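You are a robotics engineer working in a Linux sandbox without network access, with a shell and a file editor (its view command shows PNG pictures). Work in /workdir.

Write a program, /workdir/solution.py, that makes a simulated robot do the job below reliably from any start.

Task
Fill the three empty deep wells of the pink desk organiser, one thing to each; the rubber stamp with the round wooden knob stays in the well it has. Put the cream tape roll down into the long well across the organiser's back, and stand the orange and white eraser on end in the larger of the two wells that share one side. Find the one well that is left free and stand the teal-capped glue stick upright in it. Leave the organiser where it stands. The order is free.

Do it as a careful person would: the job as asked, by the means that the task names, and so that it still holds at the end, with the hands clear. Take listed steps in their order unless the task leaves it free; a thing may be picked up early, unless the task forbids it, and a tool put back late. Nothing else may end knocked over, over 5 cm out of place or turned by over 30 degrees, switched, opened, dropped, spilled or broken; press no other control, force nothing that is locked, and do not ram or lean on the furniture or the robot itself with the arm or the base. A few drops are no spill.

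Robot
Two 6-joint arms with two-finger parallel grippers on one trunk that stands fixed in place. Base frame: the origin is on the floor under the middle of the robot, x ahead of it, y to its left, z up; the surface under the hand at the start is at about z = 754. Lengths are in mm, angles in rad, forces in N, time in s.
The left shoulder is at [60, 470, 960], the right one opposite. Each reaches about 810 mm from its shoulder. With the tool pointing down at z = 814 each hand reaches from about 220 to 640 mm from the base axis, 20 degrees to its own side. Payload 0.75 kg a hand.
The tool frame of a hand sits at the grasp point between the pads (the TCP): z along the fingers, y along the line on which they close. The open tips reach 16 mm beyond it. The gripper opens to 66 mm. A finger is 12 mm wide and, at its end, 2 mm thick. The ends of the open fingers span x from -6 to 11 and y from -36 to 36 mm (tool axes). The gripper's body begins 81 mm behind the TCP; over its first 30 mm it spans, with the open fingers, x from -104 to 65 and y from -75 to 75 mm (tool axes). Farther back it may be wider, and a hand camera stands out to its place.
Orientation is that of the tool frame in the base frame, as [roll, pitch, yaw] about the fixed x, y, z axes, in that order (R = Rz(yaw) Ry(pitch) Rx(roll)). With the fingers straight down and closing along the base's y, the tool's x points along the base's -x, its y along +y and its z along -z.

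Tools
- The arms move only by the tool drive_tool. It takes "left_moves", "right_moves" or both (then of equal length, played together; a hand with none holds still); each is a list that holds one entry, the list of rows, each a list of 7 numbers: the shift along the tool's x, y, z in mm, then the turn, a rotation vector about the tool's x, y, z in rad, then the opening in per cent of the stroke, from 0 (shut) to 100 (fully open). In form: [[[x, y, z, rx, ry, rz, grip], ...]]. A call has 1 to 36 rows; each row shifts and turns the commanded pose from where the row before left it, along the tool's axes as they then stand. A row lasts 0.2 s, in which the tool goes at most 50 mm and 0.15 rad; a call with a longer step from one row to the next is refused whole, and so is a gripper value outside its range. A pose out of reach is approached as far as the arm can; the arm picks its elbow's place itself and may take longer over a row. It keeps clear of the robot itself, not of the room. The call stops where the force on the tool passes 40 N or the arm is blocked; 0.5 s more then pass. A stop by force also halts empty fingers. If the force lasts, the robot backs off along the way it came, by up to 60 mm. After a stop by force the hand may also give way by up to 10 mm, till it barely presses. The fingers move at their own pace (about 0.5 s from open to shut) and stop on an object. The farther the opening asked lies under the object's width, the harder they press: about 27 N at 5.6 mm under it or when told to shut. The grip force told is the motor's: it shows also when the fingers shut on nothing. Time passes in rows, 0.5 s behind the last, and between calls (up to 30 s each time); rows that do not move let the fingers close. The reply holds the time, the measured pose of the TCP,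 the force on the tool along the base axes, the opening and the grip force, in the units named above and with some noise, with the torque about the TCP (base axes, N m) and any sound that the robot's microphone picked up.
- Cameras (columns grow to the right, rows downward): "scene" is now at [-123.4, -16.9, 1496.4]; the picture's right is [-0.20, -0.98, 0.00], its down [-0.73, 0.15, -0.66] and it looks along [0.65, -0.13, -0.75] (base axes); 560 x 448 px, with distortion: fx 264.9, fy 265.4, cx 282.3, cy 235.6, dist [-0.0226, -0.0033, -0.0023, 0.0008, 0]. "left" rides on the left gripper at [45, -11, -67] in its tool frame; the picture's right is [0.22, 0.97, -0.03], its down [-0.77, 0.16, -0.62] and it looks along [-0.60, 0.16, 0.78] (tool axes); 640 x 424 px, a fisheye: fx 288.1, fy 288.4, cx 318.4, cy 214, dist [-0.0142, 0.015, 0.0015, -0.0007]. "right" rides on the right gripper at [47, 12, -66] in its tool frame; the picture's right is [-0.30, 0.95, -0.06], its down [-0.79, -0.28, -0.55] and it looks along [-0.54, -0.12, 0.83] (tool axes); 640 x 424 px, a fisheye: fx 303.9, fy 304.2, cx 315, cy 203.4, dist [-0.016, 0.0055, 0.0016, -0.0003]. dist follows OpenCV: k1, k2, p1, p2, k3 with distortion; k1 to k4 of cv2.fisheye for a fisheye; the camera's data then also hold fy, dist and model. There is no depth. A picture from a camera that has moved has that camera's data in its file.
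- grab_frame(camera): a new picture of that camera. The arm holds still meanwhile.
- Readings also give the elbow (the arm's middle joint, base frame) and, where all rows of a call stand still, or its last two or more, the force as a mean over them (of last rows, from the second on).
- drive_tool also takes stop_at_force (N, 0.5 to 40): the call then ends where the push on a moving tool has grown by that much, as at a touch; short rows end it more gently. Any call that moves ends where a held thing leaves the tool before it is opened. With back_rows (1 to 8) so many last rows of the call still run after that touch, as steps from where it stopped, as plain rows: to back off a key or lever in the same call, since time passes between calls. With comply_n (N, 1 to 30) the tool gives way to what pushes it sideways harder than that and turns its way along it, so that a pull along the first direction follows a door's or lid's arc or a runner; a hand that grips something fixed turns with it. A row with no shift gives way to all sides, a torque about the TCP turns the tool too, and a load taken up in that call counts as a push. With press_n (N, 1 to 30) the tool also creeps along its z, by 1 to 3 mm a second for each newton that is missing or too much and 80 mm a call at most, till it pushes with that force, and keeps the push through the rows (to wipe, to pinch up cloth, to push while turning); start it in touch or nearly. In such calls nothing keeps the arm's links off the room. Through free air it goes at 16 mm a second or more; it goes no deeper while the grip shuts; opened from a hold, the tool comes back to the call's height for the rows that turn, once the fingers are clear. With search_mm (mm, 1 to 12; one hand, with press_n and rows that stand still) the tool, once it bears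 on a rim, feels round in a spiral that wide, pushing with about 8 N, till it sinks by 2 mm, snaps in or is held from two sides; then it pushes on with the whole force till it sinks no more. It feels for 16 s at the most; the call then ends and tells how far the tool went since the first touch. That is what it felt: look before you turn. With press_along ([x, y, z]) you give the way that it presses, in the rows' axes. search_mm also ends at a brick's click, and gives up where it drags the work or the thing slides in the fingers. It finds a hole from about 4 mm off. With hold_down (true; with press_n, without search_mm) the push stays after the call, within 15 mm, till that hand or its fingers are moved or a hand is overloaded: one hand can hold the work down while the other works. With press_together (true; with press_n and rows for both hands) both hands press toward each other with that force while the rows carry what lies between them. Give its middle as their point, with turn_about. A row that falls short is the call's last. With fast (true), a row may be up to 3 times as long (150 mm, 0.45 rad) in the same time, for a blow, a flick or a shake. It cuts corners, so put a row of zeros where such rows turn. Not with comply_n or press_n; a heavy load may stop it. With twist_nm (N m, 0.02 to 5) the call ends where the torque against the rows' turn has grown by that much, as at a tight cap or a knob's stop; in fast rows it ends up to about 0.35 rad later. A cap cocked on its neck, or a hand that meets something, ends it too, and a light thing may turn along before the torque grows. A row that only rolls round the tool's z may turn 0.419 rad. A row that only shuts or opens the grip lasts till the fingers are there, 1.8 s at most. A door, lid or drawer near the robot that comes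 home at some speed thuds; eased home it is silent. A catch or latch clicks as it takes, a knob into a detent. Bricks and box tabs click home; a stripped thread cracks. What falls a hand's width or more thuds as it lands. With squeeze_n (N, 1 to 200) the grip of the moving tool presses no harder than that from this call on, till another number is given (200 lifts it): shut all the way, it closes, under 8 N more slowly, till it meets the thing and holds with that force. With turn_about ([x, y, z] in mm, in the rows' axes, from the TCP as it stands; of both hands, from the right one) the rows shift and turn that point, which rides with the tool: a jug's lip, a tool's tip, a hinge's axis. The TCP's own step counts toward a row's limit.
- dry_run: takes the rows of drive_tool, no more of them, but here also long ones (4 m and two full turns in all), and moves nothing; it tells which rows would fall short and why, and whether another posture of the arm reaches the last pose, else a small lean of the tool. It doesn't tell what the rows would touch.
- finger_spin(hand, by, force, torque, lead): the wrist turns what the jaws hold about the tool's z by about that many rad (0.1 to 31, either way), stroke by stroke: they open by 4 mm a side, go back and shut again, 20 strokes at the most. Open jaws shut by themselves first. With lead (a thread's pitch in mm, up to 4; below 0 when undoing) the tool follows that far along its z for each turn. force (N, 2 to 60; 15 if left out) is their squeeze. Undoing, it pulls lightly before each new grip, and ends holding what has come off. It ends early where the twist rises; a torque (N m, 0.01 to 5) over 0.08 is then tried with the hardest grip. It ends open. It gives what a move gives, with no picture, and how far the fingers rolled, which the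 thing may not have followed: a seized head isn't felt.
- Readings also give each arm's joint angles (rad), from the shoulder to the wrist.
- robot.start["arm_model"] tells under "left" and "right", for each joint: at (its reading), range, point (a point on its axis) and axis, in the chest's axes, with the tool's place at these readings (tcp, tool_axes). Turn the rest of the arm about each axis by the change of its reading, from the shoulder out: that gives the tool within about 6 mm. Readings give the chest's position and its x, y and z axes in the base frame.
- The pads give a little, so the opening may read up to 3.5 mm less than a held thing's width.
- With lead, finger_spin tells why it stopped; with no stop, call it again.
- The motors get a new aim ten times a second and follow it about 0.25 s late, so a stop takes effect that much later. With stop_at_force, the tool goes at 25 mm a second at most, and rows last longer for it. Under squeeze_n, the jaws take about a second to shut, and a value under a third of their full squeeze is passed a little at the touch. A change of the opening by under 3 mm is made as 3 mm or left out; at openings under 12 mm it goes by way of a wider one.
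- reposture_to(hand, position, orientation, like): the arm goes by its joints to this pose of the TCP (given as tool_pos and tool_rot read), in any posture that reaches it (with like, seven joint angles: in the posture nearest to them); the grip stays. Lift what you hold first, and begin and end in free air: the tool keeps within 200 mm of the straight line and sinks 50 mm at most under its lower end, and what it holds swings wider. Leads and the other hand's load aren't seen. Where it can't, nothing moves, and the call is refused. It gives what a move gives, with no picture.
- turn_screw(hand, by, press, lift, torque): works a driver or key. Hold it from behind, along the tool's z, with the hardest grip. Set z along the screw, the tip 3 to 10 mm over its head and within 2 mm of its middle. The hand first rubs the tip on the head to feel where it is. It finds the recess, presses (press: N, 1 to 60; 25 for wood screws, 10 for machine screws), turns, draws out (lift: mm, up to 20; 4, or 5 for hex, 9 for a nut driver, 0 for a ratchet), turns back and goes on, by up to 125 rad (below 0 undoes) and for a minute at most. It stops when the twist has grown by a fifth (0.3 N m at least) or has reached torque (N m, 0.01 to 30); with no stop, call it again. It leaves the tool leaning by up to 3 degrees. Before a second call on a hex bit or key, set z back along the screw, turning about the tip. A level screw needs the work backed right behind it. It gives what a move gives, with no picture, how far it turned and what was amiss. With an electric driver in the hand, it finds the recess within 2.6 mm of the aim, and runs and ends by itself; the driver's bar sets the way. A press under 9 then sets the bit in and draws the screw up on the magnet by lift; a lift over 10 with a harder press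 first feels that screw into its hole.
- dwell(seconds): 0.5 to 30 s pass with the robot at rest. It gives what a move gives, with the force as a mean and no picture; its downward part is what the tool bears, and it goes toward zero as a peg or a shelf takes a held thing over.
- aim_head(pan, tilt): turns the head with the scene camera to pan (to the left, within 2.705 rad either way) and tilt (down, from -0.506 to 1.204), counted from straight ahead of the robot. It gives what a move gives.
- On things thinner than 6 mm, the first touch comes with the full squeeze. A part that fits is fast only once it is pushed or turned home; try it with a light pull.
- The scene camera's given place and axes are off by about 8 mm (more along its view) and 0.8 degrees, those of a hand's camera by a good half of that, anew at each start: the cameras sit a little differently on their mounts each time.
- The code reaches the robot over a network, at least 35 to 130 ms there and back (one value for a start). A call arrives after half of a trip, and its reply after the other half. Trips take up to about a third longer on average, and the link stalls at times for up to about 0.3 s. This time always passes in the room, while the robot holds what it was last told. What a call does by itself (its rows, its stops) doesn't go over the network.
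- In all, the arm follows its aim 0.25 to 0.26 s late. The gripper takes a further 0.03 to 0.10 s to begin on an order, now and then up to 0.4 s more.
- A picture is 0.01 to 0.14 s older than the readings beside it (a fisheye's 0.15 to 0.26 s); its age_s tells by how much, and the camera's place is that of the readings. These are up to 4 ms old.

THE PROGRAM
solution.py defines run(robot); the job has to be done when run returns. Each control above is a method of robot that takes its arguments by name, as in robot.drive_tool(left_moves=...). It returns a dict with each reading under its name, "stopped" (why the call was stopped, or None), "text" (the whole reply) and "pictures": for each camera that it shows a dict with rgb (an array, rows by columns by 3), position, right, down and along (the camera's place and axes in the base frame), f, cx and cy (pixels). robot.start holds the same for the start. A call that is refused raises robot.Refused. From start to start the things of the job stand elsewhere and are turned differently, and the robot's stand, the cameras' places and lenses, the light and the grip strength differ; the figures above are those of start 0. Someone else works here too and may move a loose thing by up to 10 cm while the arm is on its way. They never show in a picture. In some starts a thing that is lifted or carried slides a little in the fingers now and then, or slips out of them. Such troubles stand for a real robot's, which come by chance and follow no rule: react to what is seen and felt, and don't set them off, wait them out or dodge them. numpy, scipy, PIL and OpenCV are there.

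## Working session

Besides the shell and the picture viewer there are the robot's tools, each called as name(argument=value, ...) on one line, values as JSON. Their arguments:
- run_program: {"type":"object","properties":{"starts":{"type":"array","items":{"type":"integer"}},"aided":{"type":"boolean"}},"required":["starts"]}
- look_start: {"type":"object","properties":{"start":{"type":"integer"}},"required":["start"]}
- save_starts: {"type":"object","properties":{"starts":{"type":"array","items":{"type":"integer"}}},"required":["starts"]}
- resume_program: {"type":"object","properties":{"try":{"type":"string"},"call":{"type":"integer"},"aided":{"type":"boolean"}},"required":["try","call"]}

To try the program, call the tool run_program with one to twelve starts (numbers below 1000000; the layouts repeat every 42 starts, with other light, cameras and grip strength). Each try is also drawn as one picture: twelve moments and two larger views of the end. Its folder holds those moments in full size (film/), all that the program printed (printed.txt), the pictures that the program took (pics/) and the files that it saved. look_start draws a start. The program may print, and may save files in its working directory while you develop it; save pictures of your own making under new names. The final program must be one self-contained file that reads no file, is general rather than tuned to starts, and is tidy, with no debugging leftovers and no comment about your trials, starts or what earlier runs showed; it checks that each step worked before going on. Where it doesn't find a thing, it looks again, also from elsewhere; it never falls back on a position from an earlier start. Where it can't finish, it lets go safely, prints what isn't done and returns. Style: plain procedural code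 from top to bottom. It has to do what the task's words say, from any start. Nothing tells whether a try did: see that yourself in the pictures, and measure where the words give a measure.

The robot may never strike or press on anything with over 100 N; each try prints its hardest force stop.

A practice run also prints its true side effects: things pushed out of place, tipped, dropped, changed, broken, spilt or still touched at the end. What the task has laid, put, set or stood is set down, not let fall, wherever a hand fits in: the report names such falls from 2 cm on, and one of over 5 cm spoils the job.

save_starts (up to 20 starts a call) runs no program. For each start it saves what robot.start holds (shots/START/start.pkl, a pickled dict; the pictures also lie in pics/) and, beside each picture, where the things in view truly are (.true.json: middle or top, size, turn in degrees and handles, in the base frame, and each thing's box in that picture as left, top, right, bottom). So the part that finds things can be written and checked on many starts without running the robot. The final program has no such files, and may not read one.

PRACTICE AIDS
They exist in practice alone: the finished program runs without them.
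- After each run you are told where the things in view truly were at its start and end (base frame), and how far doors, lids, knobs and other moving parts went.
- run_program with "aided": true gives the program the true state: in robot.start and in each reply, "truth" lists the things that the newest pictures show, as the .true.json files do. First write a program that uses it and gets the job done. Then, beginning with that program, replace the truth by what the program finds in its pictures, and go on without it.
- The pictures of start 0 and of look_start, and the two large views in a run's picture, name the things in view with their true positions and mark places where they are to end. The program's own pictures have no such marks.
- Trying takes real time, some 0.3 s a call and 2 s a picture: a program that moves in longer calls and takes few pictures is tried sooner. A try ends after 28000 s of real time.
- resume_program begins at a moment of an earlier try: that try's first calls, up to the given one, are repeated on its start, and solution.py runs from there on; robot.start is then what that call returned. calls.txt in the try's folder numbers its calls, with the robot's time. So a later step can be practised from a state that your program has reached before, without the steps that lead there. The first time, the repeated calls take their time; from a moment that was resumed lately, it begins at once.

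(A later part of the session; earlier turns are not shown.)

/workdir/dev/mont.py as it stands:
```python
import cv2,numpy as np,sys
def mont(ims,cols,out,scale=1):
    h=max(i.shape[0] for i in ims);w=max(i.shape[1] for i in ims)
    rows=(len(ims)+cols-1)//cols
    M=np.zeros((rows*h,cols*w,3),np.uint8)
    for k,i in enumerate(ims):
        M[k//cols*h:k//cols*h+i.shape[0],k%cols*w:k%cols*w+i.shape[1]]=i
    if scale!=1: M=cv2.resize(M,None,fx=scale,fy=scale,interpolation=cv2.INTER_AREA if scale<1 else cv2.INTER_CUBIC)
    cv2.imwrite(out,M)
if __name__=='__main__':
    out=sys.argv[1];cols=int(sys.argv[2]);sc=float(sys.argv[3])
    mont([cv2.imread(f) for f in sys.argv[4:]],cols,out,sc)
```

View /workdir/dev/m1.png

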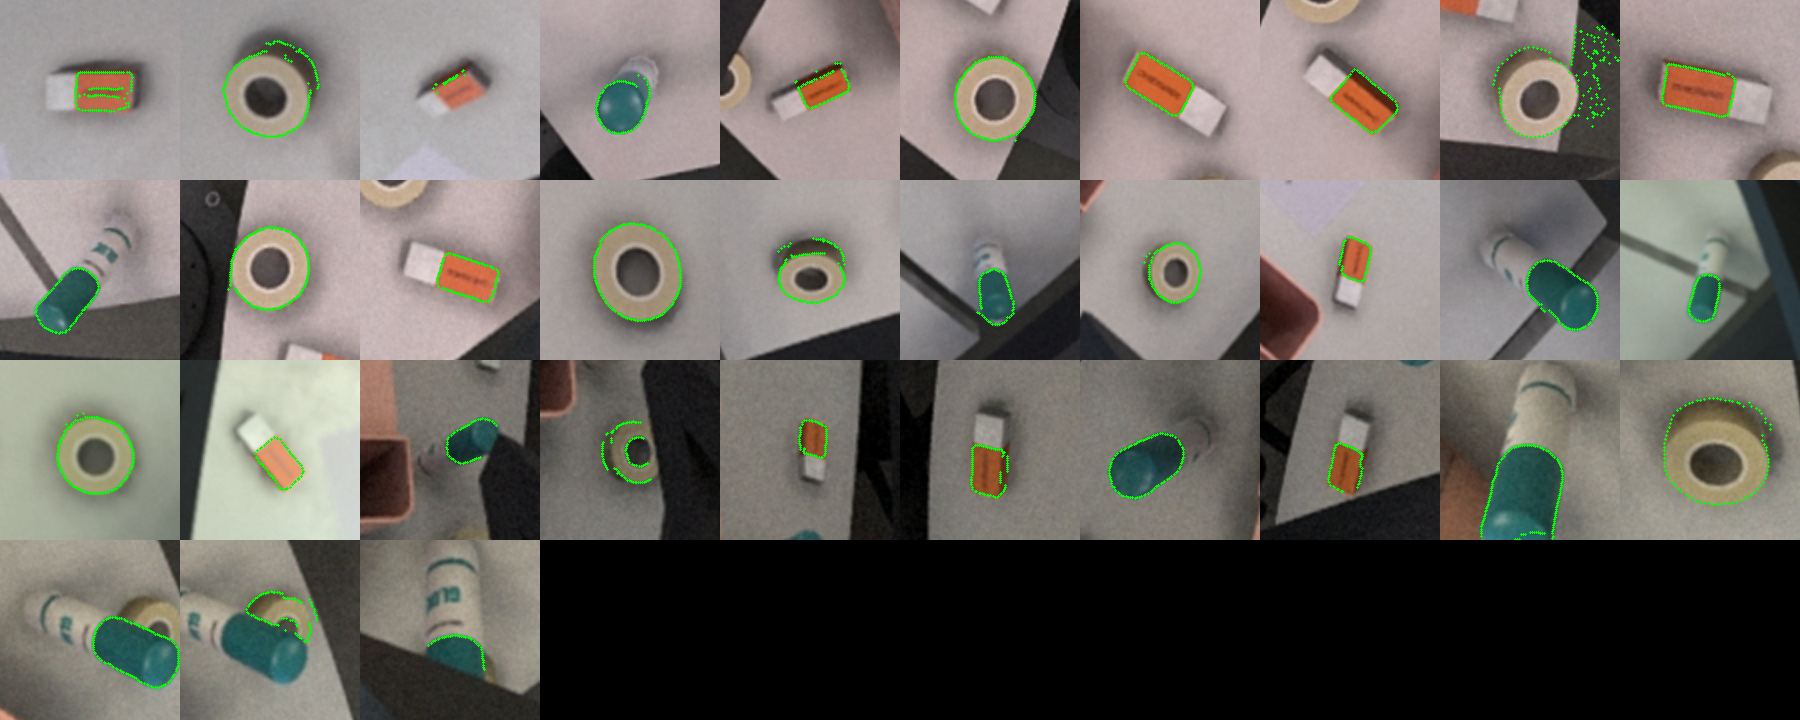

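```bash
cd /workdir && ls . dev src && cat src/a_geom.py src/b_shapes.py
```

```text
.:
dev
pics
runs
shots
solution.py
src
start0

dev:
Ts5.pkl
base.py
cal.pkl
calfit.py
e1.py
e2.py
e3.py
explib.py
fake.py
fingfit.py
lib.py
m1.png
m2.png
mont.py
o1.py
org2.py
orgfit.py
reach.py
t.py
t2.py
tr.py
views.pkl
vis.py

src:
a_geom.py
b_shapes.py
c_vision.py
"""Puts the tape roll, the eraser and the glue stick into their wells of the desk organiser.

Lengths are in mm and angles in rad. A pose is a 4 x 4 matrix; most helpers take stacks of them.
"""
import itertools

import cv2
import numpy as np
from scipy.ndimage import gaussian_filter, map_coordinates
from scipy.optimize import least_squares
from scipy.spatial.transform import Rotation

# ------------------------------------------------------------------ poses

QUARTER = np.pi / 2


def shift(offset):
    offset = np.asarray(offset, float)
    pose = np.tile(np.eye(4), offset.shape[:-1] + (1, 1))
    pose[..., :3, 3] = offset
    return pose


def turn(axis, angle):
    """Rotation about 'x', 'y' or 'z'."""
    i, j = {'x': (1, 2), 'y': (2, 0), 'z': (0, 1)}[axis]
    pose = np.tile(np.eye(4), np.shape(angle) + (1, 1))
    pose[..., i, i] = pose[..., j, j] = np.cos(angle)
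    pose[..., j, i] = np.sin(angle)
    pose[..., i, j] = -np.sin(angle)
    return pose


def inverse(pose):
    return np.linalg.inv(pose)


def apply(pose, points):
    """Points (n, 3) moved by a pose, or by each pose of a stack."""
    return np.asarray(points, float) @ np.swapaxes(pose[..., :3, :3], -1, -2) + pose[..., None, :3, 3]


def from_vector(vector):
    pose = shift(vector[:3])
    pose[:3, :3] = Rotation.from_rotvec(vector[3:6]).as_matrix()
    return pose


def to_vector(pose):
    return np.concatenate([pose[..., :3, 3], Rotation.from_matrix(pose[..., :3, :3]).as_rotvec()], -1)


def about(point, pose):
    """The same motion, with its rotation taken about the given point."""
    return shift(point) @ pose @ shift(-np.asarray(point, float))


def length(vectors):
    return np.linalg.norm(vectors, axis=-1)


def unit(vectors):
    return vectors / np.maximum(length(vectors), 1e-9)[..., None]


def grid(*axes):
    """Every combination of the given values, one to a row."""
    return np.stack(np.meshgrid(*axes, indexing='ij'), -1).reshape(-1, len(axes)).astype(float)


def rings(levels, count):
    """Points on circles round the z axis, given as (radius, z)."""
    angle = np.arange(count) * 2 * np.pi / count
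    return np.vstack([np.c_[r * np.cos(angle), r * np.sin(angle), np.full(count, z)] for r, z in levels])


# ------------------------------------------------------------------ the arms' geometry

HANDS = ('left', 'right')
MIRROR = {'left': -1.0, 'right': 1.0}
SHOULDER = {'left': np.array([60.0, 470.0, 960.0]), 'right': np.array([60.0, -470.0, 960.0])}
UPPER_ARM, UPPER_ARM_BEND, FOREARM, WRIST_TO_TCP = 305.85, 0.196, 300.0, 199.74
TIP_Z, TIP_X, STROKE = 16.0, 3.35, 66.0


def forearm_pose(hand, joints):
    """The forearm's frame at the wrist centre, x along the forearm."""
    q = np.moveaxis(np.asarray(joints, float), -1, 0)
    return (shift(SHOULDER[hand]) @ turn('z', MIRROR[hand] * q[0]) @ turn('y', q[1] + UPPER_ARM_BEND)
            @ shift([0, 0, UPPER_ARM]) @ turn('y', q[2] - UPPER_ARM_BEND - QUARTER) @ shift([FOREARM, 0, 0]))


def nominal_pose(hand, joints):
    """The tool pose that the robot reads at these joint angles."""
    q = np.moveaxis(np.asarray(joints, float), -1, 0)
    return (forearm_pose(hand, joints) @ turn('x', MIRROR[hand] * q[3]) @ turn('y', q[4])
            @ turn('x', MIRROR[hand] * q[5]) @ shift([WRIST_TO_TCP, 0, 0]) @ turn('y', QUARTER))


def nominal_joints(hand, pose):
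    """Joint angles for a read pose; the elbow comes out straight where it is out of reach."""
    x, y, z = np.moveaxis(pose[..., :3, 3] - pose[..., :3, 2] * WRIST_TO_TCP - SHOULDER[hand], -1, 0)
    cosine = (x * x + y * y + z * z - UPPER_ARM ** 2 - FOREARM ** 2) / (2 * UPPER_ARM * FOREARM)
    bend = np.arccos(np.clip(cosine, -1, 1))
    heading = np.arctan2(y, x)
    lift = np.arctan2(np.hypot(x, y), z) - np.arctan2(FOREARM * np.sin(bend), UPPER_ARM + FOREARM * np.cos(bend))
    wrist = turn('y', QUARTER - lift - bend) @ turn('z', -heading) @ pose @ turn('y', -QUARTER)
    side = MIRROR[hand]
    return np.stack([side * heading, lift - UPPER_ARM_BEND, bend + UPPER_ARM_BEND,
                     side * np.arctan2(wrist[..., 1, 0], -wrist[..., 2, 0]),
                     np.arccos(np.clip(wrist[..., 0, 0], -1, 1)),
                     side * np.arctan2(wrist[..., 0, 1], wrist[..., 0, 2])], -1)


def finger_corners(depth, opening, side):
    """The four corners of one finger's section at each depth behind its tip, in the tool frame.

    They come in the order: -x inner, -x outer, +x inner, +x outer.
    """
    depth = np.asarray(depth, float)
    across = (np.interp(depth, [0, 70, 90], [-1.55, -26.2, -27]),
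              np.interp(depth, [0, 49, 60, 90], [8.25, 18.3, 27, 27]))
    outward = (0.096 * depth, np.interp(depth, [0, 55, 62], [2.05, 25.4, 26.5]))
    return np.array([np.c_[x, side * (opening / 2 + y), TIP_Z - depth] for x in across for y in outward])


# ------------------------------------------------------------------ the things' shapes

# The organiser's frame stands on the desk under its middle: x to its right, y to its back.
RIM_HEIGHT, TRAY_WALL_HEIGHT, WELL_FLOOR = 100.0, 92.0, 4.0
ORGANISER_HALF = np.array([100.0, 74.0, 50.0])
WELL = {'glue stick': np.array([[-97.5, -71.0], [-49.4, -34.2]]),
        'eraser': np.array([[-97.5, -31.7], [-49.4, 21.9]]),
        'tape roll': np.array([[-97.5, 24.4], [97.5, 71.5]])}

# A thing's frame is at its middle: z along the roll's axis, toward the cap, toward the white end.
NAMES = ('glue stick', 'tape roll', 'eraser')
HALF = {'glue stick': np.array([12.3, 12.3, 48.5]),
        'tape roll': np.array([25.0, 25.0, 8.0]),
        'eraser': np.array([11.0, 5.8, 31.0])}
COLOURED_PART = {'glue stick': rings([(12.3, 4), (12.3, 43), (10.5, 46.5), (6, 48.3)], 32),
                 'tape roll': rings([(25, -8), (25, 8)], 48),
                 'eraser': grid([-11, 11], [-5.8, 5.8], [-31, 9])}
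RESTS = {'glue stick': [np.eye(4), turn('x', QUARTER)],
         'tape roll': [np.eye(4), turn('x', QUARTER)],
         'eraser': [turn('x', QUARTER), turn('y', QUARTER), np.eye(4), turn('x', np.pi)]}


def rim_lines():
    """Points along the middle of the organiser's rims, and the rims' directions there."""
    side, back, inner, cross, split, radius = 98.75, 72.8, 48.2, 23.15, -32.95, 13.2
    lines = [([radius - side, back], [side - radius, back], RIM_HEIGHT),
             ([-inner, split], [-side, split], RIM_HEIGHT),
             ([5 - inner, cross], [inner - 5, cross], TRAY_WALL_HEIGHT)]
    for s in (-1, 1):
        lines += [([s * side, radius - back], [s * side, back - radius], RIM_HEIGHT),
                  ([s * inner, -back], [s * inner, cross], RIM_HEIGHT),
                  ([s * inner, cross], [s * side, cross], RIM_HEIGHT),
                  ([s * inner, -back], [s * (side - radius), -back], RIM_HEIGHT)]
    points, directions = [], []
    for first, last, height in lines:
        first, last = np.r_[first, height], np.r_[last, height]
        along, count = unit(last - first), int(length(last - first) / 4.5)
        points.append(np.linspace(first + 4 * along, last - 4 * along, count))
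        directions.append(np.tile(along, (count, 1)))
    return np.vstack(points), np.vstack(directions)


RIM, RIM_DIRECTION = rim_lines()


def half_height(name, pose):
    """How far the thing reaches below its middle."""
    up = np.abs(pose[..., 2, :3])
    if name == 'eraser':
        return up @ HALF[name]
    return length(up[..., :2]) * HALF[name][0] + up[..., 2] * HALF[name][2]
```

```bash
cd /workdir && cat src/c_vision.py dev/lib.py
```

```text
# ------------------------------------------------------------------ cameras

def given_camera_pose(picture):
    pose = shift(picture['position'])
    axes = np.array([picture['right'], picture['down'], picture['along']], float).T
    pose[:3, :3] = Rotation.from_matrix(axes).as_matrix()
    return pose


def radial_terms(k, a, b):
    """The scale and the two offsets of the plain lens model at (a, b)."""
    r2 = np.minimum(a * a + b * b, 4.0)
    return (1 + r2 * (k[0] + r2 * (k[1] + r2 * k[4])),
            2 * k[2] * a * b + k[3] * (r2 + 2 * a * a), k[2] * (r2 + 2 * b * b) + 2 * k[3] * a * b)


def project(picture, points):
    """Pixels of points given in the camera's frame."""
    k = picture['dist']
    x, y, z = np.moveaxis(points, -1, 0)
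    if picture['model'] == 'fisheye':
        radius = np.maximum(np.hypot(x, y), 1e-9)
        angle = np.arctan2(radius, z)
        scale = angle * np.polyval([*k[3::-1], 1], np.minimum(angle, 1.4) ** 2) / radius
        a, b = x * scale, y * scale
    else:
        a, b = x / np.maximum(z, 1), y / np.maximum(z, 1)
        scale, da, db = radial_terms(k, a, b)
        a, b = a * scale + da, b * scale + db
    return np.stack([picture['f'] * a + picture['cx'], picture['fy'] * b + picture['cy']], -1)


def rays(picture, pixels):
    """Unit directions, in the camera's frame, of pixels."""
    k = picture['dist']
    x = (pixels[..., 0] - picture['cx']) / picture['f']
    y = (pixels[..., 1] - picture['cy']) / picture['fy']
    if picture['model'] == 'fisheye':
        angle = radius = np.maximum(np.hypot(x, y), 1e-9)
        for _ in range(12):
            angle = (angle + radius / np.polyval([*k[3::-1], 1], np.minimum(angle, 1.4) ** 2)) / 2
        return np.stack([x / radius * np.sin(angle), y / radius * np.sin(angle), np.cos(angle)], -1)
    a, b = x, y
    for _ in range(12):
        scale, da, db = radial_terms(k, a, b)
        a, b = (x - da) / scale, (y - db) / scale
    return unit(np.stack([a, b, np.ones_like(a)], -1))


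def on_level(camera, directions, height):
    """Where rays of a camera meet a level plane; rays that rise end far away."""
    directions = directions @ camera[:3, :3].T
    return camera[:3, 3] + directions * ((height - camera[2, 3]) / np.minimum(directions[..., 2:], -1e-3))


def sample(image, pixels, outside=np.nan):
    return map_coordinates(image, [pixels[..., 1], pixels[..., 0]], order=1, cval=outside, output=float)


def edge_normals(picture, pose, points, directions):
    """Pixels of points on a model's edges, and the edges' normals in the picture."""
    pixels = project(picture, apply(pose, points))
    along = unit(project(picture, apply(pose, points + directions)) - pixels)
    return pixels, along[:, ::-1] * [-1, 1]


def profiles(image, pixels, normals, steps):
    """The image across each edge point, averaged a little along the edge."""
    across = pixels[:, None] + normals[:, None] * steps[:, None]
    along = (normals[:, ::-1] * [1, -1])[:, None]
    return np.mean([sample(image, across + along * k) for k in (-1.5, -0.5, 0.5, 1.5)], 0)


def hull_mask(picture, points, grow=0):
    """The part of the picture that the convex hull of points (camera frame) covers."""
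    mask = np.zeros(picture['rgb'].shape[:2], np.uint8)
    blend = np.linspace(0, 1, 5)[:, None, None, None]
    between = (points[:, None] * blend + points[None] * (1 - blend)).reshape(-1, 3)
    cv2.fillConvexPoly(mask, cv2.convexHull(project(picture, between).round().astype(np.int32)), 1)
    return cv2.dilate(mask, np.ones((2 * grow + 1, 2 * grow + 1), np.uint8)) > 0


# ------------------------------------------------------------------ seeing the fingers

def finger_outline(opening):
    """Points on the open fingers' outline, its direction there and a way into the finger."""
    points, directions, inward = [], [], []
    for side in (-1, 1):
        corners = finger_corners(np.linspace(2, 34, 12), opening, side)
        for edge in (corners[0], corners[3]):
            points.append(edge)
            directions.append(np.tile(unit(edge[1] - edge[0]), (12, 1)))
            inward.append(corners.mean(0) - edge)
        points.append(grid(np.linspace(0, 6.7, 5), [side * opening / 2], [TIP_Z]))
        directions.append(np.tile([1, 0, 0], (5, 1)))
        inward.append(np.tile([0, 3 * side, 0], (5, 1)))
    return np.vstack(points), np.vstack(directions), np.vstack(inward)


def fit_mount(picture, mount, opening):
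    """The camera's pose in the tool frame, from the fingers' outline, and how many points agree."""
    points, directions, inward = finger_outline(opening)
    grey = gaussian_filter(picture['rgb'].mean(2), 0.7)

    def outward(pose):
        pixels, normals = edge_normals(picture, inverse(pose), points, directions)
        away = pixels - project(picture, apply(inverse(pose), points + inward))
        return pixels, normals * np.sign((away * normals).sum(1))[:, None]

    normals = outward(mount)[1]
    offsets = grid(np.arange(-12, 13), np.arange(-12, 13), np.arange(-18, 19, 2))
    tried = project(picture, apply(inverse(mount), points) - offsets[:, None])
    level = gaussian_filter(np.log(grey + 25), 1.0)
    contrast = np.nan_to_num(sample(level, tried + 2.5 * normals) - sample(level, tried - 2.5 * normals))
    error = np.r_[offsets[np.clip(contrast, -0.5, 0.5).mean(1).argmax()], 0, 0, 0]
    spread = np.array([3, 3, 5, 0.005, 0.005, 0.005])
    for reach in (5, 2.5):
        pixels, normals = outward(mount @ from_vector(error))
        steps = np.arange(-reach - 1, reach + 1.01, 0.125)
        profile = profiles(grey, pixels, normals, steps)
        rise = np.nan_to_num(profile[:, 16:] - profile[:, :-16])
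        found, clear = pixels + normals * steps[8:-8][rise.argmax(1), None], rise.max(1) > 12

        def misfit(vector):
            moved = project(picture, apply(inverse(mount @ from_vector(vector)), points))
            return np.r_[((moved - found) * normals).sum(1)[clear] / 0.3, vector / spread]

        result = least_squares(misfit, error, loss='cauchy', f_scale=2.5, x_scale=spread)
        error = result.x
    return mount @ from_vector(error), int((np.abs(result.fun[:-6]) < 2).sum())


def finger_mask(picture, mount, opening):
    """The part of a hand camera's picture that its own fingers cover."""
    mask = np.zeros(picture['rgb'].shape[:2], bool)
    for side, depths in itertools.product((-1, 1), ([0, 25], [25, 49], [49, 62], [62, 85])):
        corners = finger_corners(depths, opening, side).reshape(-1, 3)
        mask |= hull_mask(picture, apply(inverse(mount), corners), 3)
    return mask


# ------------------------------------------------------------------ seeing the organiser

def rim_image(picture):
    """An image in which the rims stand out from both the desk and the wells."""
    rgb = picture['rgb'].astype(np.float32)
    return rgb[..., 0] - 0.55 * rgb[..., 1]


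def search_rims(picture, pose, span=60):
    """A rough pose of the organiser (camera frame), slid and turned onto the bright lines."""
    image = rim_image(picture)
    smooth = gaussian_filter(picture['rgb'].astype(np.float32), (1.5, 1.5, 0))
    reddish = smooth[..., 0] > 1.15 * smooth[..., 1] + 4
    if not reddish.any():
        return pose
    xx, xy, yy = [gaussian_filter(image, 1.8, order=order) / (0.04 * np.median(image[reddish]))
                  for order in ((0, 2), (1, 1), (2, 0))]
    lines = []
    for angle in np.arange(8) * np.pi / 8:
        c, s = np.cos(angle), np.sin(angle)
        ridge = (np.clip(-(c * c * xx + 2 * c * s * xy + s * s * yy), 0, 1) * reddish).astype(np.float32)
        lines.append(np.pad(cv2.blur(cv2.dilate(ridge, np.ones((3, 3))), (3, 3)), 2 * span))
    best, middle = -1.0, apply(pose, [[0, 0, RIM_HEIGHT]])[0]
    for angle, farther in grid(np.radians(np.arange(-12, 13, 2)), np.linspace(-0.07, 0.07, 5)):
        tried = shift(farther * middle) @ pose @ turn('z', angle)
        pixels, normals = edge_normals(picture, tried, RIM[::2], RIM_DIRECTION[::2])
        kinds = np.round(np.arctan2(normals[:, 1], normals[:, 0]) * 8 / np.pi).astype(int) % 8
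        votes = np.zeros((2 * span + 1, 2 * span + 1), np.float32)
        for (u, v), kind in zip(pixels.round().astype(int), kinds):
            if -span <= u < image.shape[1] + span and -span <= v < image.shape[0] + span:
                votes += lines[kind][v + span:v + 3 * span + 1, u + span:u + 3 * span + 1]
        if votes.max() > best:
            best, chosen = votes.max(), tried
            target = pixels + np.unravel_index(votes.argmax(), votes.shape)[::-1] - span

    def misfit(vector):
        moved = project(picture, apply(from_vector(vector) @ chosen, RIM[::2]))
        return np.r_[(moved - target).ravel() / 10, vector[:3] / 8]

    return from_vector(least_squares(misfit, np.zeros(6), x_scale=[1, 1, 1, 0.01, 0.01, 0.01]).x) @ chosen


def fit_rims(picture, pose, hidden):
    """The organiser's exact pose in the camera frame, or None if its rims aren't where they should be."""
    image = gaussian_filter(rim_image(picture), 0.7)
    for reach in (7, 3, 3):
        pixels, normals = edge_normals(picture, pose, RIM, RIM_DIRECTION)
        in_view = sample(hidden.astype(float), pixels, 1.0) == 0
        stride = np.clip(0.7 * picture['f'] / length(apply(pose, RIM)), 0.8, 2.5)[:, None]
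        steps = np.arange(-reach - 4, reach + 4.01, 0.25)
        profile = profiles(image, pixels, normals * stride, steps)
        middle, before, after = profile[:, 16:-16], profile[:, :-32], profile[:, 32:]
        height = np.nan_to_num(middle - np.maximum(before, after) / 2 - (before + after) / 4, nan=-1)
        peak = np.nan_to_num(middle - (profile[:, 6:-26] + profile[:, 26:-6]) / 2, nan=-1)
        near = np.abs(np.arange(height.shape[1]) - height.argmax(1)[:, None]) <= 6
        found = pixels + normals * stride * steps[16:-16][np.where(near, peak, -9).argmax(1), None]
        clear = in_view & (height.max(1) > 4)
        if clear.sum() < 40:
            return None

        def misfit(vector):
            moved = project(picture, apply(pose @ about([0, 0, RIM_HEIGHT], from_vector(vector)), RIM))
            return ((moved - found) * normals / stride).sum(1)[clear]

        result = least_squares(misfit, np.zeros(6), loss='cauchy', f_scale=reach / 6,
                               x_scale=[1, 1, 1, 0.01, 0.01, 0.01])
        pose = pose @ about([0, 0, RIM_HEIGHT], from_vector(result.x))
    agreeing = (np.abs(result.fun) < 0.8).sum()
    return pose if agreeing >= max(50, 0.65 * in_view.sum()) else None


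# ------------------------------------------------------------------ seeing the loose things

def colour_masks(picture):
    """Where each thing's colour is, judged against the desk's own colour in that picture."""
    rgb = cv2.GaussianBlur(picture['rgb'].astype(np.float32), (0, 0), 1.0) + 4
    darkest = rgb.min(2)
    logs = np.log(rgb / np.median(rgb[darkest >= np.percentile(darkest, 75)], 0))
    red, yellow, light = logs[..., 0] - logs[..., 1], logs[..., 1] - logs[..., 2], logs[..., 1]
    grey = ((np.abs(red) < 0.08) & (np.abs(yellow) < 0.11) & (light > -0.6)).astype(np.float32)
    yellow = yellow - cv2.blur(yellow * grey, (121, 121)) / (cv2.blur(grey, (121, 121)) + 0.02)
    return {'organiser': (red > 0.17) & (yellow < 0.08 + 0.4 * red) & (light > -2.2),
            'glue stick': (red < -0.3) & (yellow > -0.3) & (light > -1.8),
            'tape roll': (yellow > 0.06 + 0.5 * np.maximum(red - 0.05, 0)) & (red > -0.04) & (red < 0.22)
            & (light > -1.0),
            'eraser': (red > 0.22) & (yellow > 0.05 + 0.36 * np.minimum(red, 0.7)) & (light > -1.7)}


def blobs(mask, least):
    """The connected parts of a mask that have at least so many pixels, the largest first."""
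    mask = cv2.morphologyEx(mask.astype(np.uint8), cv2.MORPH_CLOSE, np.ones((3, 3), np.uint8))
    count, labels, stats, _ = cv2.connectedComponentsWithStats(mask)
    order = sorted(range(1, count), key=lambda label: -stats[label, cv2.CC_STAT_AREA])
    return [labels == label for label in order[:12] if stats[label, cv2.CC_STAT_AREA] >= least]


def outline_rays(picture, blob, hidden):
    """Rays through a blob's outline, moved onto the sharpest change of colour next to it."""
    contour = max(cv2.findContours(blob.astype(np.uint8), cv2.RETR_EXTERNAL, cv2.CHAIN_APPROX_NONE)[0], key=len)
    filled = cv2.drawContours(np.zeros(blob.shape, np.float32), [contour], 0, 1.0, -1)
    pixels = contour[::1 + len(contour) // 160, 0]
    pixels = pixels[~hidden[pixels[:, 1], pixels[:, 0]]].astype(float)
    slopes = np.gradient(cv2.GaussianBlur(filled, (0, 0), 2.5))[::-1]
    normals = -unit(np.stack([sample(slope, pixels, 0) for slope in slopes], -1))
    steps = np.arange(-3, 3.51, 0.25)
    rgb = cv2.GaussianBlur(picture['rgb'].astype(np.float32), (0, 0), 0.6)
    profile = np.stack([profiles(rgb[..., c], pixels, normals, steps) for c in range(3)], -1)
    change = profile[:, 6:] - profile[:, :-6]
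    change = length(change - 0.6 * change.mean(2, keepdims=True))
    whole = np.isfinite(change).all(1)
    return rays(picture, (pixels + normals * steps[3:-3][np.nan_to_num(change).argmax(1), None])[whole])


def outline_misfit(outline, points):
    """The angle by which each ray passes outside the convex hull of points (camera frame)."""
    middle = unit(points.mean(0))
    first = unit(np.cross(middle, [0.0, 1.0, 0.0]))
    flat = points @ np.c_[first, np.cross(middle, first)] / (points @ middle)[:, None]
    hull = points[cv2.convexHull(flat.astype(np.float32) * 1000, returnPoints=False)[:, 0]]
    normals = unit(np.cross(hull, np.roll(hull, 1, 0)))
    return (outline @ (normals * -np.sign(normals @ middle)[:, None]).T).max(1)


def fit_outline(name, picture, outline, pose_at, spread):
    """Fits the numbers of pose_at, which gives the thing's pose in the camera frame, to its outline.

    Each number is expected near 0, within its spread. Gives the numbers and a cost that is near 0
    for a perfect fit and near 1 for none.
    """
    spread = np.asarray(spread, float)

    def misfit(numbers, soft):
        off = outline_misfit(outline, apply(pose_at(numbers), COLOURED_PART[name])) * picture['f']
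        return np.r_[np.sign(off) * soft * np.sqrt(np.log1p((off / soft) ** 2)), 1.5 * numbers / spread]

    numbers = np.zeros(len(spread))
    for soft in (5.0, 0.7):
        numbers = least_squares(misfit, numbers, args=(soft,), x_scale=spread, max_nfev=25, ftol=1e-4).x
    off = outline_misfit(outline, apply(pose_at(numbers), COLOURED_PART[name])) * picture['f']
    return numbers, float(np.mean(off ** 2 / (off ** 2 + 1)))


def white_end_evidence(picture, pose, hidden):
    """How clearly the edges of the eraser's white end show where this pose (camera frame) has them."""
    grey = gaussian_filter(np.log(picture['rgb'].mean(2) + 10), 0.8)
    wide, thick, long = HALF['eraser']
    sides = grid([-wide, wide], [-thick, thick], np.linspace(14, long - 2, 6))
    ends = grid(np.linspace(3 - wide, wide - 3, 6), [-thick, thick], [long])
    directions = np.repeat([[0, 0, 1], [1, 0, 0]], [len(sides), len(ends)], 0)
    pixels, normals = edge_normals(picture, pose, np.vstack([sides, ends]), directions)
    profile = profiles(np.where(hidden, np.nan, grey), pixels, normals, np.arange(-3, 3.1, 1.0))
    strength = np.abs(profile[:, 4:] - 2 * profile[:, 2:-2] + profile[:, :-4]).max(1)
    strength = strength[np.isfinite(strength)]
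    return float(np.minimum(strength, 0.12).mean()) if len(strength) > 18 else np.nan


import glob,pickle,sys,time
_src=''.join(open(f).read() for f in sorted(glob.glob('/workdir/src/[a-y]_*.py')))
open('/tmp/_lib.py','w').write(_src);exec(compile(_src,'/tmp/_lib.py','exec'))
np.set_printoptions(suppress=True,linewidth=200)
from tr import truth,start,starts,org_pose
from mont import mont
from vis import draw
```

```bash
cd /workdir && cat dev/base.py dev/explib.py dev/e3.py dev/tr.py dev/vis.py dev/mont.py dev/fake.py
```

```text
import numpy as np, pickle, cv2
from scipy.spatial.transform import Rotation as Rot

UPPER, UPPER_BEND, FORE, WRIST = 305.85, 0.196, 300.0, 199.74
LOW = np.array([-3.054, -1.815, 0.035, -3.054, -1.832, -3.054])
HIGH = np.array([3.054, 1.221, 3.106, 3.054, 2.199, 3.054])
SIDE = {'left': -1.0, 'right': 1.0}

def rx(a): c,s=np.cos(a),np.sin(a); return np.array([[1,0,0],[0,c,-s],[0,s,c]])
def ry(a): c,s=np.cos(a),np.sin(a); return np.array([[c,0,s],[0,1,0],[-s,0,c]])
def rz(a): c,s=np.cos(a),np.sin(a); return np.array([[c,-s,0],[s,c,0],[0,0,1]])
def frame(R=np.eye(3),p=(0,0,0)):
    T=np.eye(4);T[:3,:3]=R;T[:3,3]=p;return T
def inv(T): return frame(T[:3,:3].T,-T[:3,:3].T@T[:3,3])
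def app(T,P): return np.asarray(P)@T[:3,:3].T+T[:3,3]
def shoulder(h): return np.array([60.0,-470*SIDE[h],960.0])
def fk(h,q):
    s=SIDE[h]
    A=rz(s*q[0]); el=shoulder(h)+A@ry(q[1]+UPPER_BEND)@[0,0,UPPER]
    F=A@ry(q[1]+q[2]-np.pi/2); w=el+F[:,0]*FORE
    W=F@rx(s*q[3])@ry(q[4])@rx(s*q[5])
    return frame(W@ry(np.pi/2),w+W[:,0]*WRIST)
def ik(h,T):
    s=SIDE[h]
    w=T[:3,3]-T[:3,2]*WRIST-shoulder(h)
    d=np.linalg.norm(w)
    c=(d*d-UPPER**2-FORE**2)/(2*UPPER*FORE)
    if abs(c)>=1: return None
    bend=np.arccos(c); head=np.arctan2(w[1],w[0])
    q1=np.arctan2(np.hypot(w[0],w[1]),w[2])-np.arctan2(FORE*np.sin(bend),UPPER+FORE*c)-UPPER_BEND
    q2=bend+UPPER_BEND
    M=(rz(head)@ry(q1+q2-np.pi/2)).T@T[:3,:3]@ry(-np.pi/2)
    b=1.0 if M[2,0]<=0 else -1.0
    return np.array([s*head,q1,q2,s*np.arctan2(b*M[1,0],-b*M[2,0]),b*np.arccos(np.clip(M[0,0],-1,1)),s*np.arctan2(b*M[0,1],b*M[0,2])])
def read_pose(r,h): return frame(Rot.from_euler('xyz',r[h+'_tool_rot']).as_matrix(),r[h+'_tool_pos'])
def read_q(r,h): return np.delete(r[h+'_joint angles'],2)
DOWN=np.diag([-1.0,1,-1])
def tool(p,yaw=0,lean=0,toward=0):
    return frame(Rot.from_rotvec(lean*np.array([np.sin(toward),-np.cos(toward),0])).as_matrix()@rz(yaw)@DOWN,p)
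S={}
LOG=[]
def init(robot):
    S['robot']=robot;S['r']=robot.start
    S['cmd']={h:read_pose(robot.start,h) for h in SIDE};S['grip']={h:100 for h in SIDE}
def send(h,poses,**kw):
    rows=[];C=S['cmd'][h]
    for T in poses:
        D=inv(C)@T;C=T
        rows.append([*map(float,D[:3,3]),*map(float,Rot.from_matrix(D[:3,:3]).as_rotvec()),S['grip'][h]])
    for i in range(0,len(rows),36):
        r=S['robot'].drive_tool(**{h+'_moves':[rows[i:i+36]]},**kw)
        if r['stopped']: print('STOP',r['stopped'])
    S['cmd'][h]=C;S['r']=r
    LOG.append(('move',h,C,{k:v for k,v in r.items() if k!='pictures'}))
    return r
def goq(h,q1,**kw):
    q0=ik(h,S['cmd'][h]);n=1
    while True:
        P=[fk(h,q0+(q1-q0)*t) for t in np.linspace(0,1,n+1)]
        D=[inv(a)@b for a,b in zip(P,P[1:])]
        if all(np.linalg.norm(d[:3,3])<40 and Rot.from_matrix(d[:3,:3]).magnitude()<0.14 for d in D): break
        n+=1
    return send(h,P[1:]+P[-1:]*2,**kw)
def go(h,T,**kw):
    q1=ik(h,T)
    if q1 is None or (q1<LOW).any() or (q1>HIGH).any(): print('unreachable',T[:3,3],q1);return None
    return goq(h,q1,**kw)
def grip(h,g,**kw):
    S['grip'][h]=g;return send(h,[S['cmd'][h]]*2,**kw)
def snap(c,tag=''):
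    r=S['robot'].grab_frame(camera=c);p=r['pictures'][c]
    LOG.append(('pic',c,tag,p,{k:v for k,v in S['r'].items() if k!='pictures'},r.get('truth')))
    return p
def save(): pickle.dump(LOG,open('log.pkl','wb'))
def look_pose(h,target,dist,yaw,lean=0,toward=0):
    p=S['robot'].start['pictures'][h];T0=read_pose(S['robot'].start,h)
    cam=app(inv(T0),p['position'])
    d=np.array([0,0,45.])-cam;d/=np.linalg.norm(d)
    T=tool([0,0,0],yaw,lean,toward)
    T[:3,3]=np.array(target)-T[:3,:3]@(cam+d*dist)
    return T
def run(robot):
    init(robot)
    T={t['name']:t for t in robot.start['truth']}
    o=T['desk organiser'];c=np.array(o['centre'])+[0,0,50];z0=o['foot_top_z'][0]
    rng=np.random.default_rng(int(c[0]))
    body=np.array([[x,y,z] for x,z in ((-104,-81),(70,-60),(0,16)) for y in (-75,75)],float);body[4:,1]/=2
    for h in ('left','right'):
        oth='left' if h=='right' else 'right'
        goq(oth,np.array([0.3,-0.5,1.8,0,1.75,0.3]))
        n=0
        for k in range(20000):
            sh=shoulder(h);head=np.arctan2(c[1]-sh[1],c[0]-sh[0])
            P=look_pose(h,c+rng.normal(0,35,3)*[1,1,0],rng.uniform(170,380),rng.uniform(-3.1,3.1),rng.uniform(0,0.9),head+rng.normal(0,0.9))
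            q=ik(h,P)
            if q is None or (q<LOW+.1).any() or (q>HIGH-.1).any() or q[4]<0.3 or q[2]<0.5 or abs(q[3])>1.3: continue
            q0=ik(h,S['cmd'][h]);ok=True
            for t in np.linspace(0,1,15):
                B=app(fk(h,q0+(q-q0)*t),body)
                lim=np.where((B[:,1]>c[1]+60)&(B[:,0]>c[0]-200),z0+245,z0+135)
                if (B[:,2]<lim).any() and t>0: ok=False
            if not ok: continue
            goq(h,q);snap(h,'org');n+=1
            if n%3==0:
                for _ in range(2):
                    q=q+rng.normal(0,0.012,6);goq(h,q)
                snap(h,'org')
            if n==18: break
        q=ik(h,S['cmd'][h]);q[1]-=0.35;goq(h,q)
    save()
import json,pickle,numpy as np,os,glob
def starts(): return sorted(int(s) for s in os.listdir('/workdir/shots'))
def truth(s):
    T={}
    for c in ('scene','left','right'):
        for t in json.load(open(f'/workdir/shots/{s}/pics/000_{c}.true.json'))['things']:
            T.setdefault(t['name'],t)
    return T
def start(s): return pickle.load(open(f'/workdir/shots/{s}/start.pkl','rb'))
if __name__=='__main__':
    names={}
    rel={}
    for s in starts():
        T=truth(s);d=start(s)
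        for n,t in T.items(): names.setdefault(n,set()).add((tuple(t.get('size',[])),t.get('tilt')))
        if 'desk organiser' not in T: print(s,'no org',{n:t.get('centre') for n,t in T.items()}); continue
        o=T['desk organiser'];a=np.radians(o['yaw']);R=np.array([[np.cos(a),np.sin(a)],[-np.sin(a),np.cos(a)]])
        f=lambda n:np.round(R@(np.array(T[n].get('centre',T[n].get('top'))[:2])-o['centre'][:2])).astype(int).tolist() if n in T else None
        for n in T:
            if 'well' in n or 'stamp' in n or 'tray' in n: rel.setdefault(n,[]).append(f(n)+[T[n].get('centre',T[n].get('top'))[2]-o['foot_top_z'][0]])
        g=lambda n:[int(x) for x in T[n]['centre'][:2]] if n in T else None
        print(s,g('desk organiser'),int(o['yaw']),int(o['foot_top_z'][0]),'T',g('tape roll'),f('tape roll'),'G',g('glue stick'),f('glue stick'),'E',g('eraser'),f('eraser'))
    print(names)
    for n in rel: print(n,np.mean(rel[n],0),np.std(rel[n],0),len(rel[n]))
def org_pose(s):
    from base import frame,rz
    T=truth(s);w=T['pink organiser small well'];R=rz(np.radians(w['yaw']))
    c=np.array(w['top'])-R@[-73.5,-52.4,4]
    if 'desk organiser' in T: c[:2]=T['desk organiser']['centre'][:2]
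    return frame(R,c)
from base import *
from scipy.ndimage import map_coordinates, gaussian_filter
from scipy.optimize import least_squares
def cam_frame(p):
    U,_,V=np.linalg.svd(np.array([p['right'],p['down'],p['along']],float).T)
    return frame(U@V,p['position'])
def project(p,X):
    X=np.asarray(X,float);k=p['dist']
    if p['model']=='fisheye':
        r=np.maximum(np.hypot(X[...,0],X[...,1]),1e-9);t=np.arctan2(r,X[...,2]);t2=t*t
        s=t*(1+t2*(k[0]+t2*(k[1]+t2*(k[2]+t2*k[3]))))/r
        x,y=X[...,0]*s,X[...,1]*s
    else:
        a,b=X[...,0]/X[...,2],X[...,1]/X[...,2];r2=a*a+b*b
        s=1+r2*(k[0]+r2*(k[1]+r2*k[4]))
        x=a*s+2*k[2]*a*b+k[3]*(r2+2*a*a);y=b*s+k[2]*(r2+2*b*b)+2*k[3]*a*b
    return np.stack([p['f']*x+p['cx'],p['fy']*y+p['cy']],-1)
def rays(p,uv):
    uv=np.asarray(uv,float);k=p['dist']
    x=(uv[...,0]-p['cx'])/p['f'];y=(uv[...,1]-p['cy'])/p['fy']
    if p['model']=='fisheye':
        d=np.maximum(np.hypot(x,y),1e-9);t=d
        for _ in range(12):
            t2=t*t;t=0.5*t+0.5*d/(1+t2*(k[0]+t2*(k[1]+t2*(k[2]+t2*k[3]))))
        return np.stack([x/d*np.sin(t),y/d*np.sin(t),np.cos(t)],-1)
    a,b=x,y
    for _ in range(12):
        r2=a*a+b*b;s=1+r2*(k[0]+r2*(k[1]+r2*k[4]))
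        a,b=(x-2*k[2]*a*b-k[3]*(r2+2*a*a))/s,(y-k[2]*(r2+2*b*b)-2*k[3]*a*b)/s
    v=np.stack([a,b,np.ones_like(a)],-1);return v/np.linalg.norm(v,axis=-1,keepdims=True)
def twist(v): return frame(Rot.from_rotvec(v[3:6]).as_matrix(),v[:3])
def untwist(T): return np.r_[T[:3,3],Rot.from_matrix(T[:3,:3]).as_rotvec()]
def draw(p,sets,scale=2,crop=None,gain=1.0):
    im=cv2.resize(np.clip(p['rgb'][...,::-1]*gain,0,255).astype(np.uint8),None,fx=scale,fy=scale,interpolation=cv2.INTER_CUBIC)
    for uv,col in sets:
        for u,v in np.asarray(uv).reshape(-1,2):
            if abs(u)<5000 and abs(v)<5000: cv2.circle(im,(int(round((u+.5)*scale-.5)),int(round((v+.5)*scale-.5))),1 if scale>1 else 0,col,-1)
    if crop: im=im[crop[1]*scale:crop[3]*scale,crop[0]*scale:crop[2]*scale]
    return im
def load(run):
    import glob
    return pickle.load(open(glob.glob(f'/workdir/runs/{run:03d}_*/log.pkl')[0],'rb'))
import cv2,numpy as np,sys
def mont(ims,cols,out,scale=1):
    h=max(i.shape[0] for i in ims);w=max(i.shape[1] for i in ims)
    rows=(len(ims)+cols-1)//cols
    M=np.zeros((rows*h,cols*w,3),np.uint8)
    for k,i in enumerate(ims):
        M[k//cols*h:k//cols*h+i.shape[0],k%cols*w:k%cols*w+i.shape[1]]=i
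    if scale!=1: M=cv2.resize(M,None,fx=scale,fy=scale,interpolation=cv2.INTER_AREA if scale<1 else cv2.INTER_CUBIC)
    cv2.imwrite(out,M)
if __name__=='__main__':
    out=sys.argv[1];cols=int(sys.argv[2]);sc=float(sys.argv[3])
    mont([cv2.imread(f) for f in sys.argv[4:]],cols,out,sc)
import sys,pickle,os;sys.path.insert(0,'/workdir');os.chdir('/tmp')
import solution
class R:
    start=pickle.load(open(f'/workdir/shots/{sys.argv[1]}/start.pkl','rb'))
    def __getattr__(s,n): return lambda **k:s.start
solution.run(R())
```

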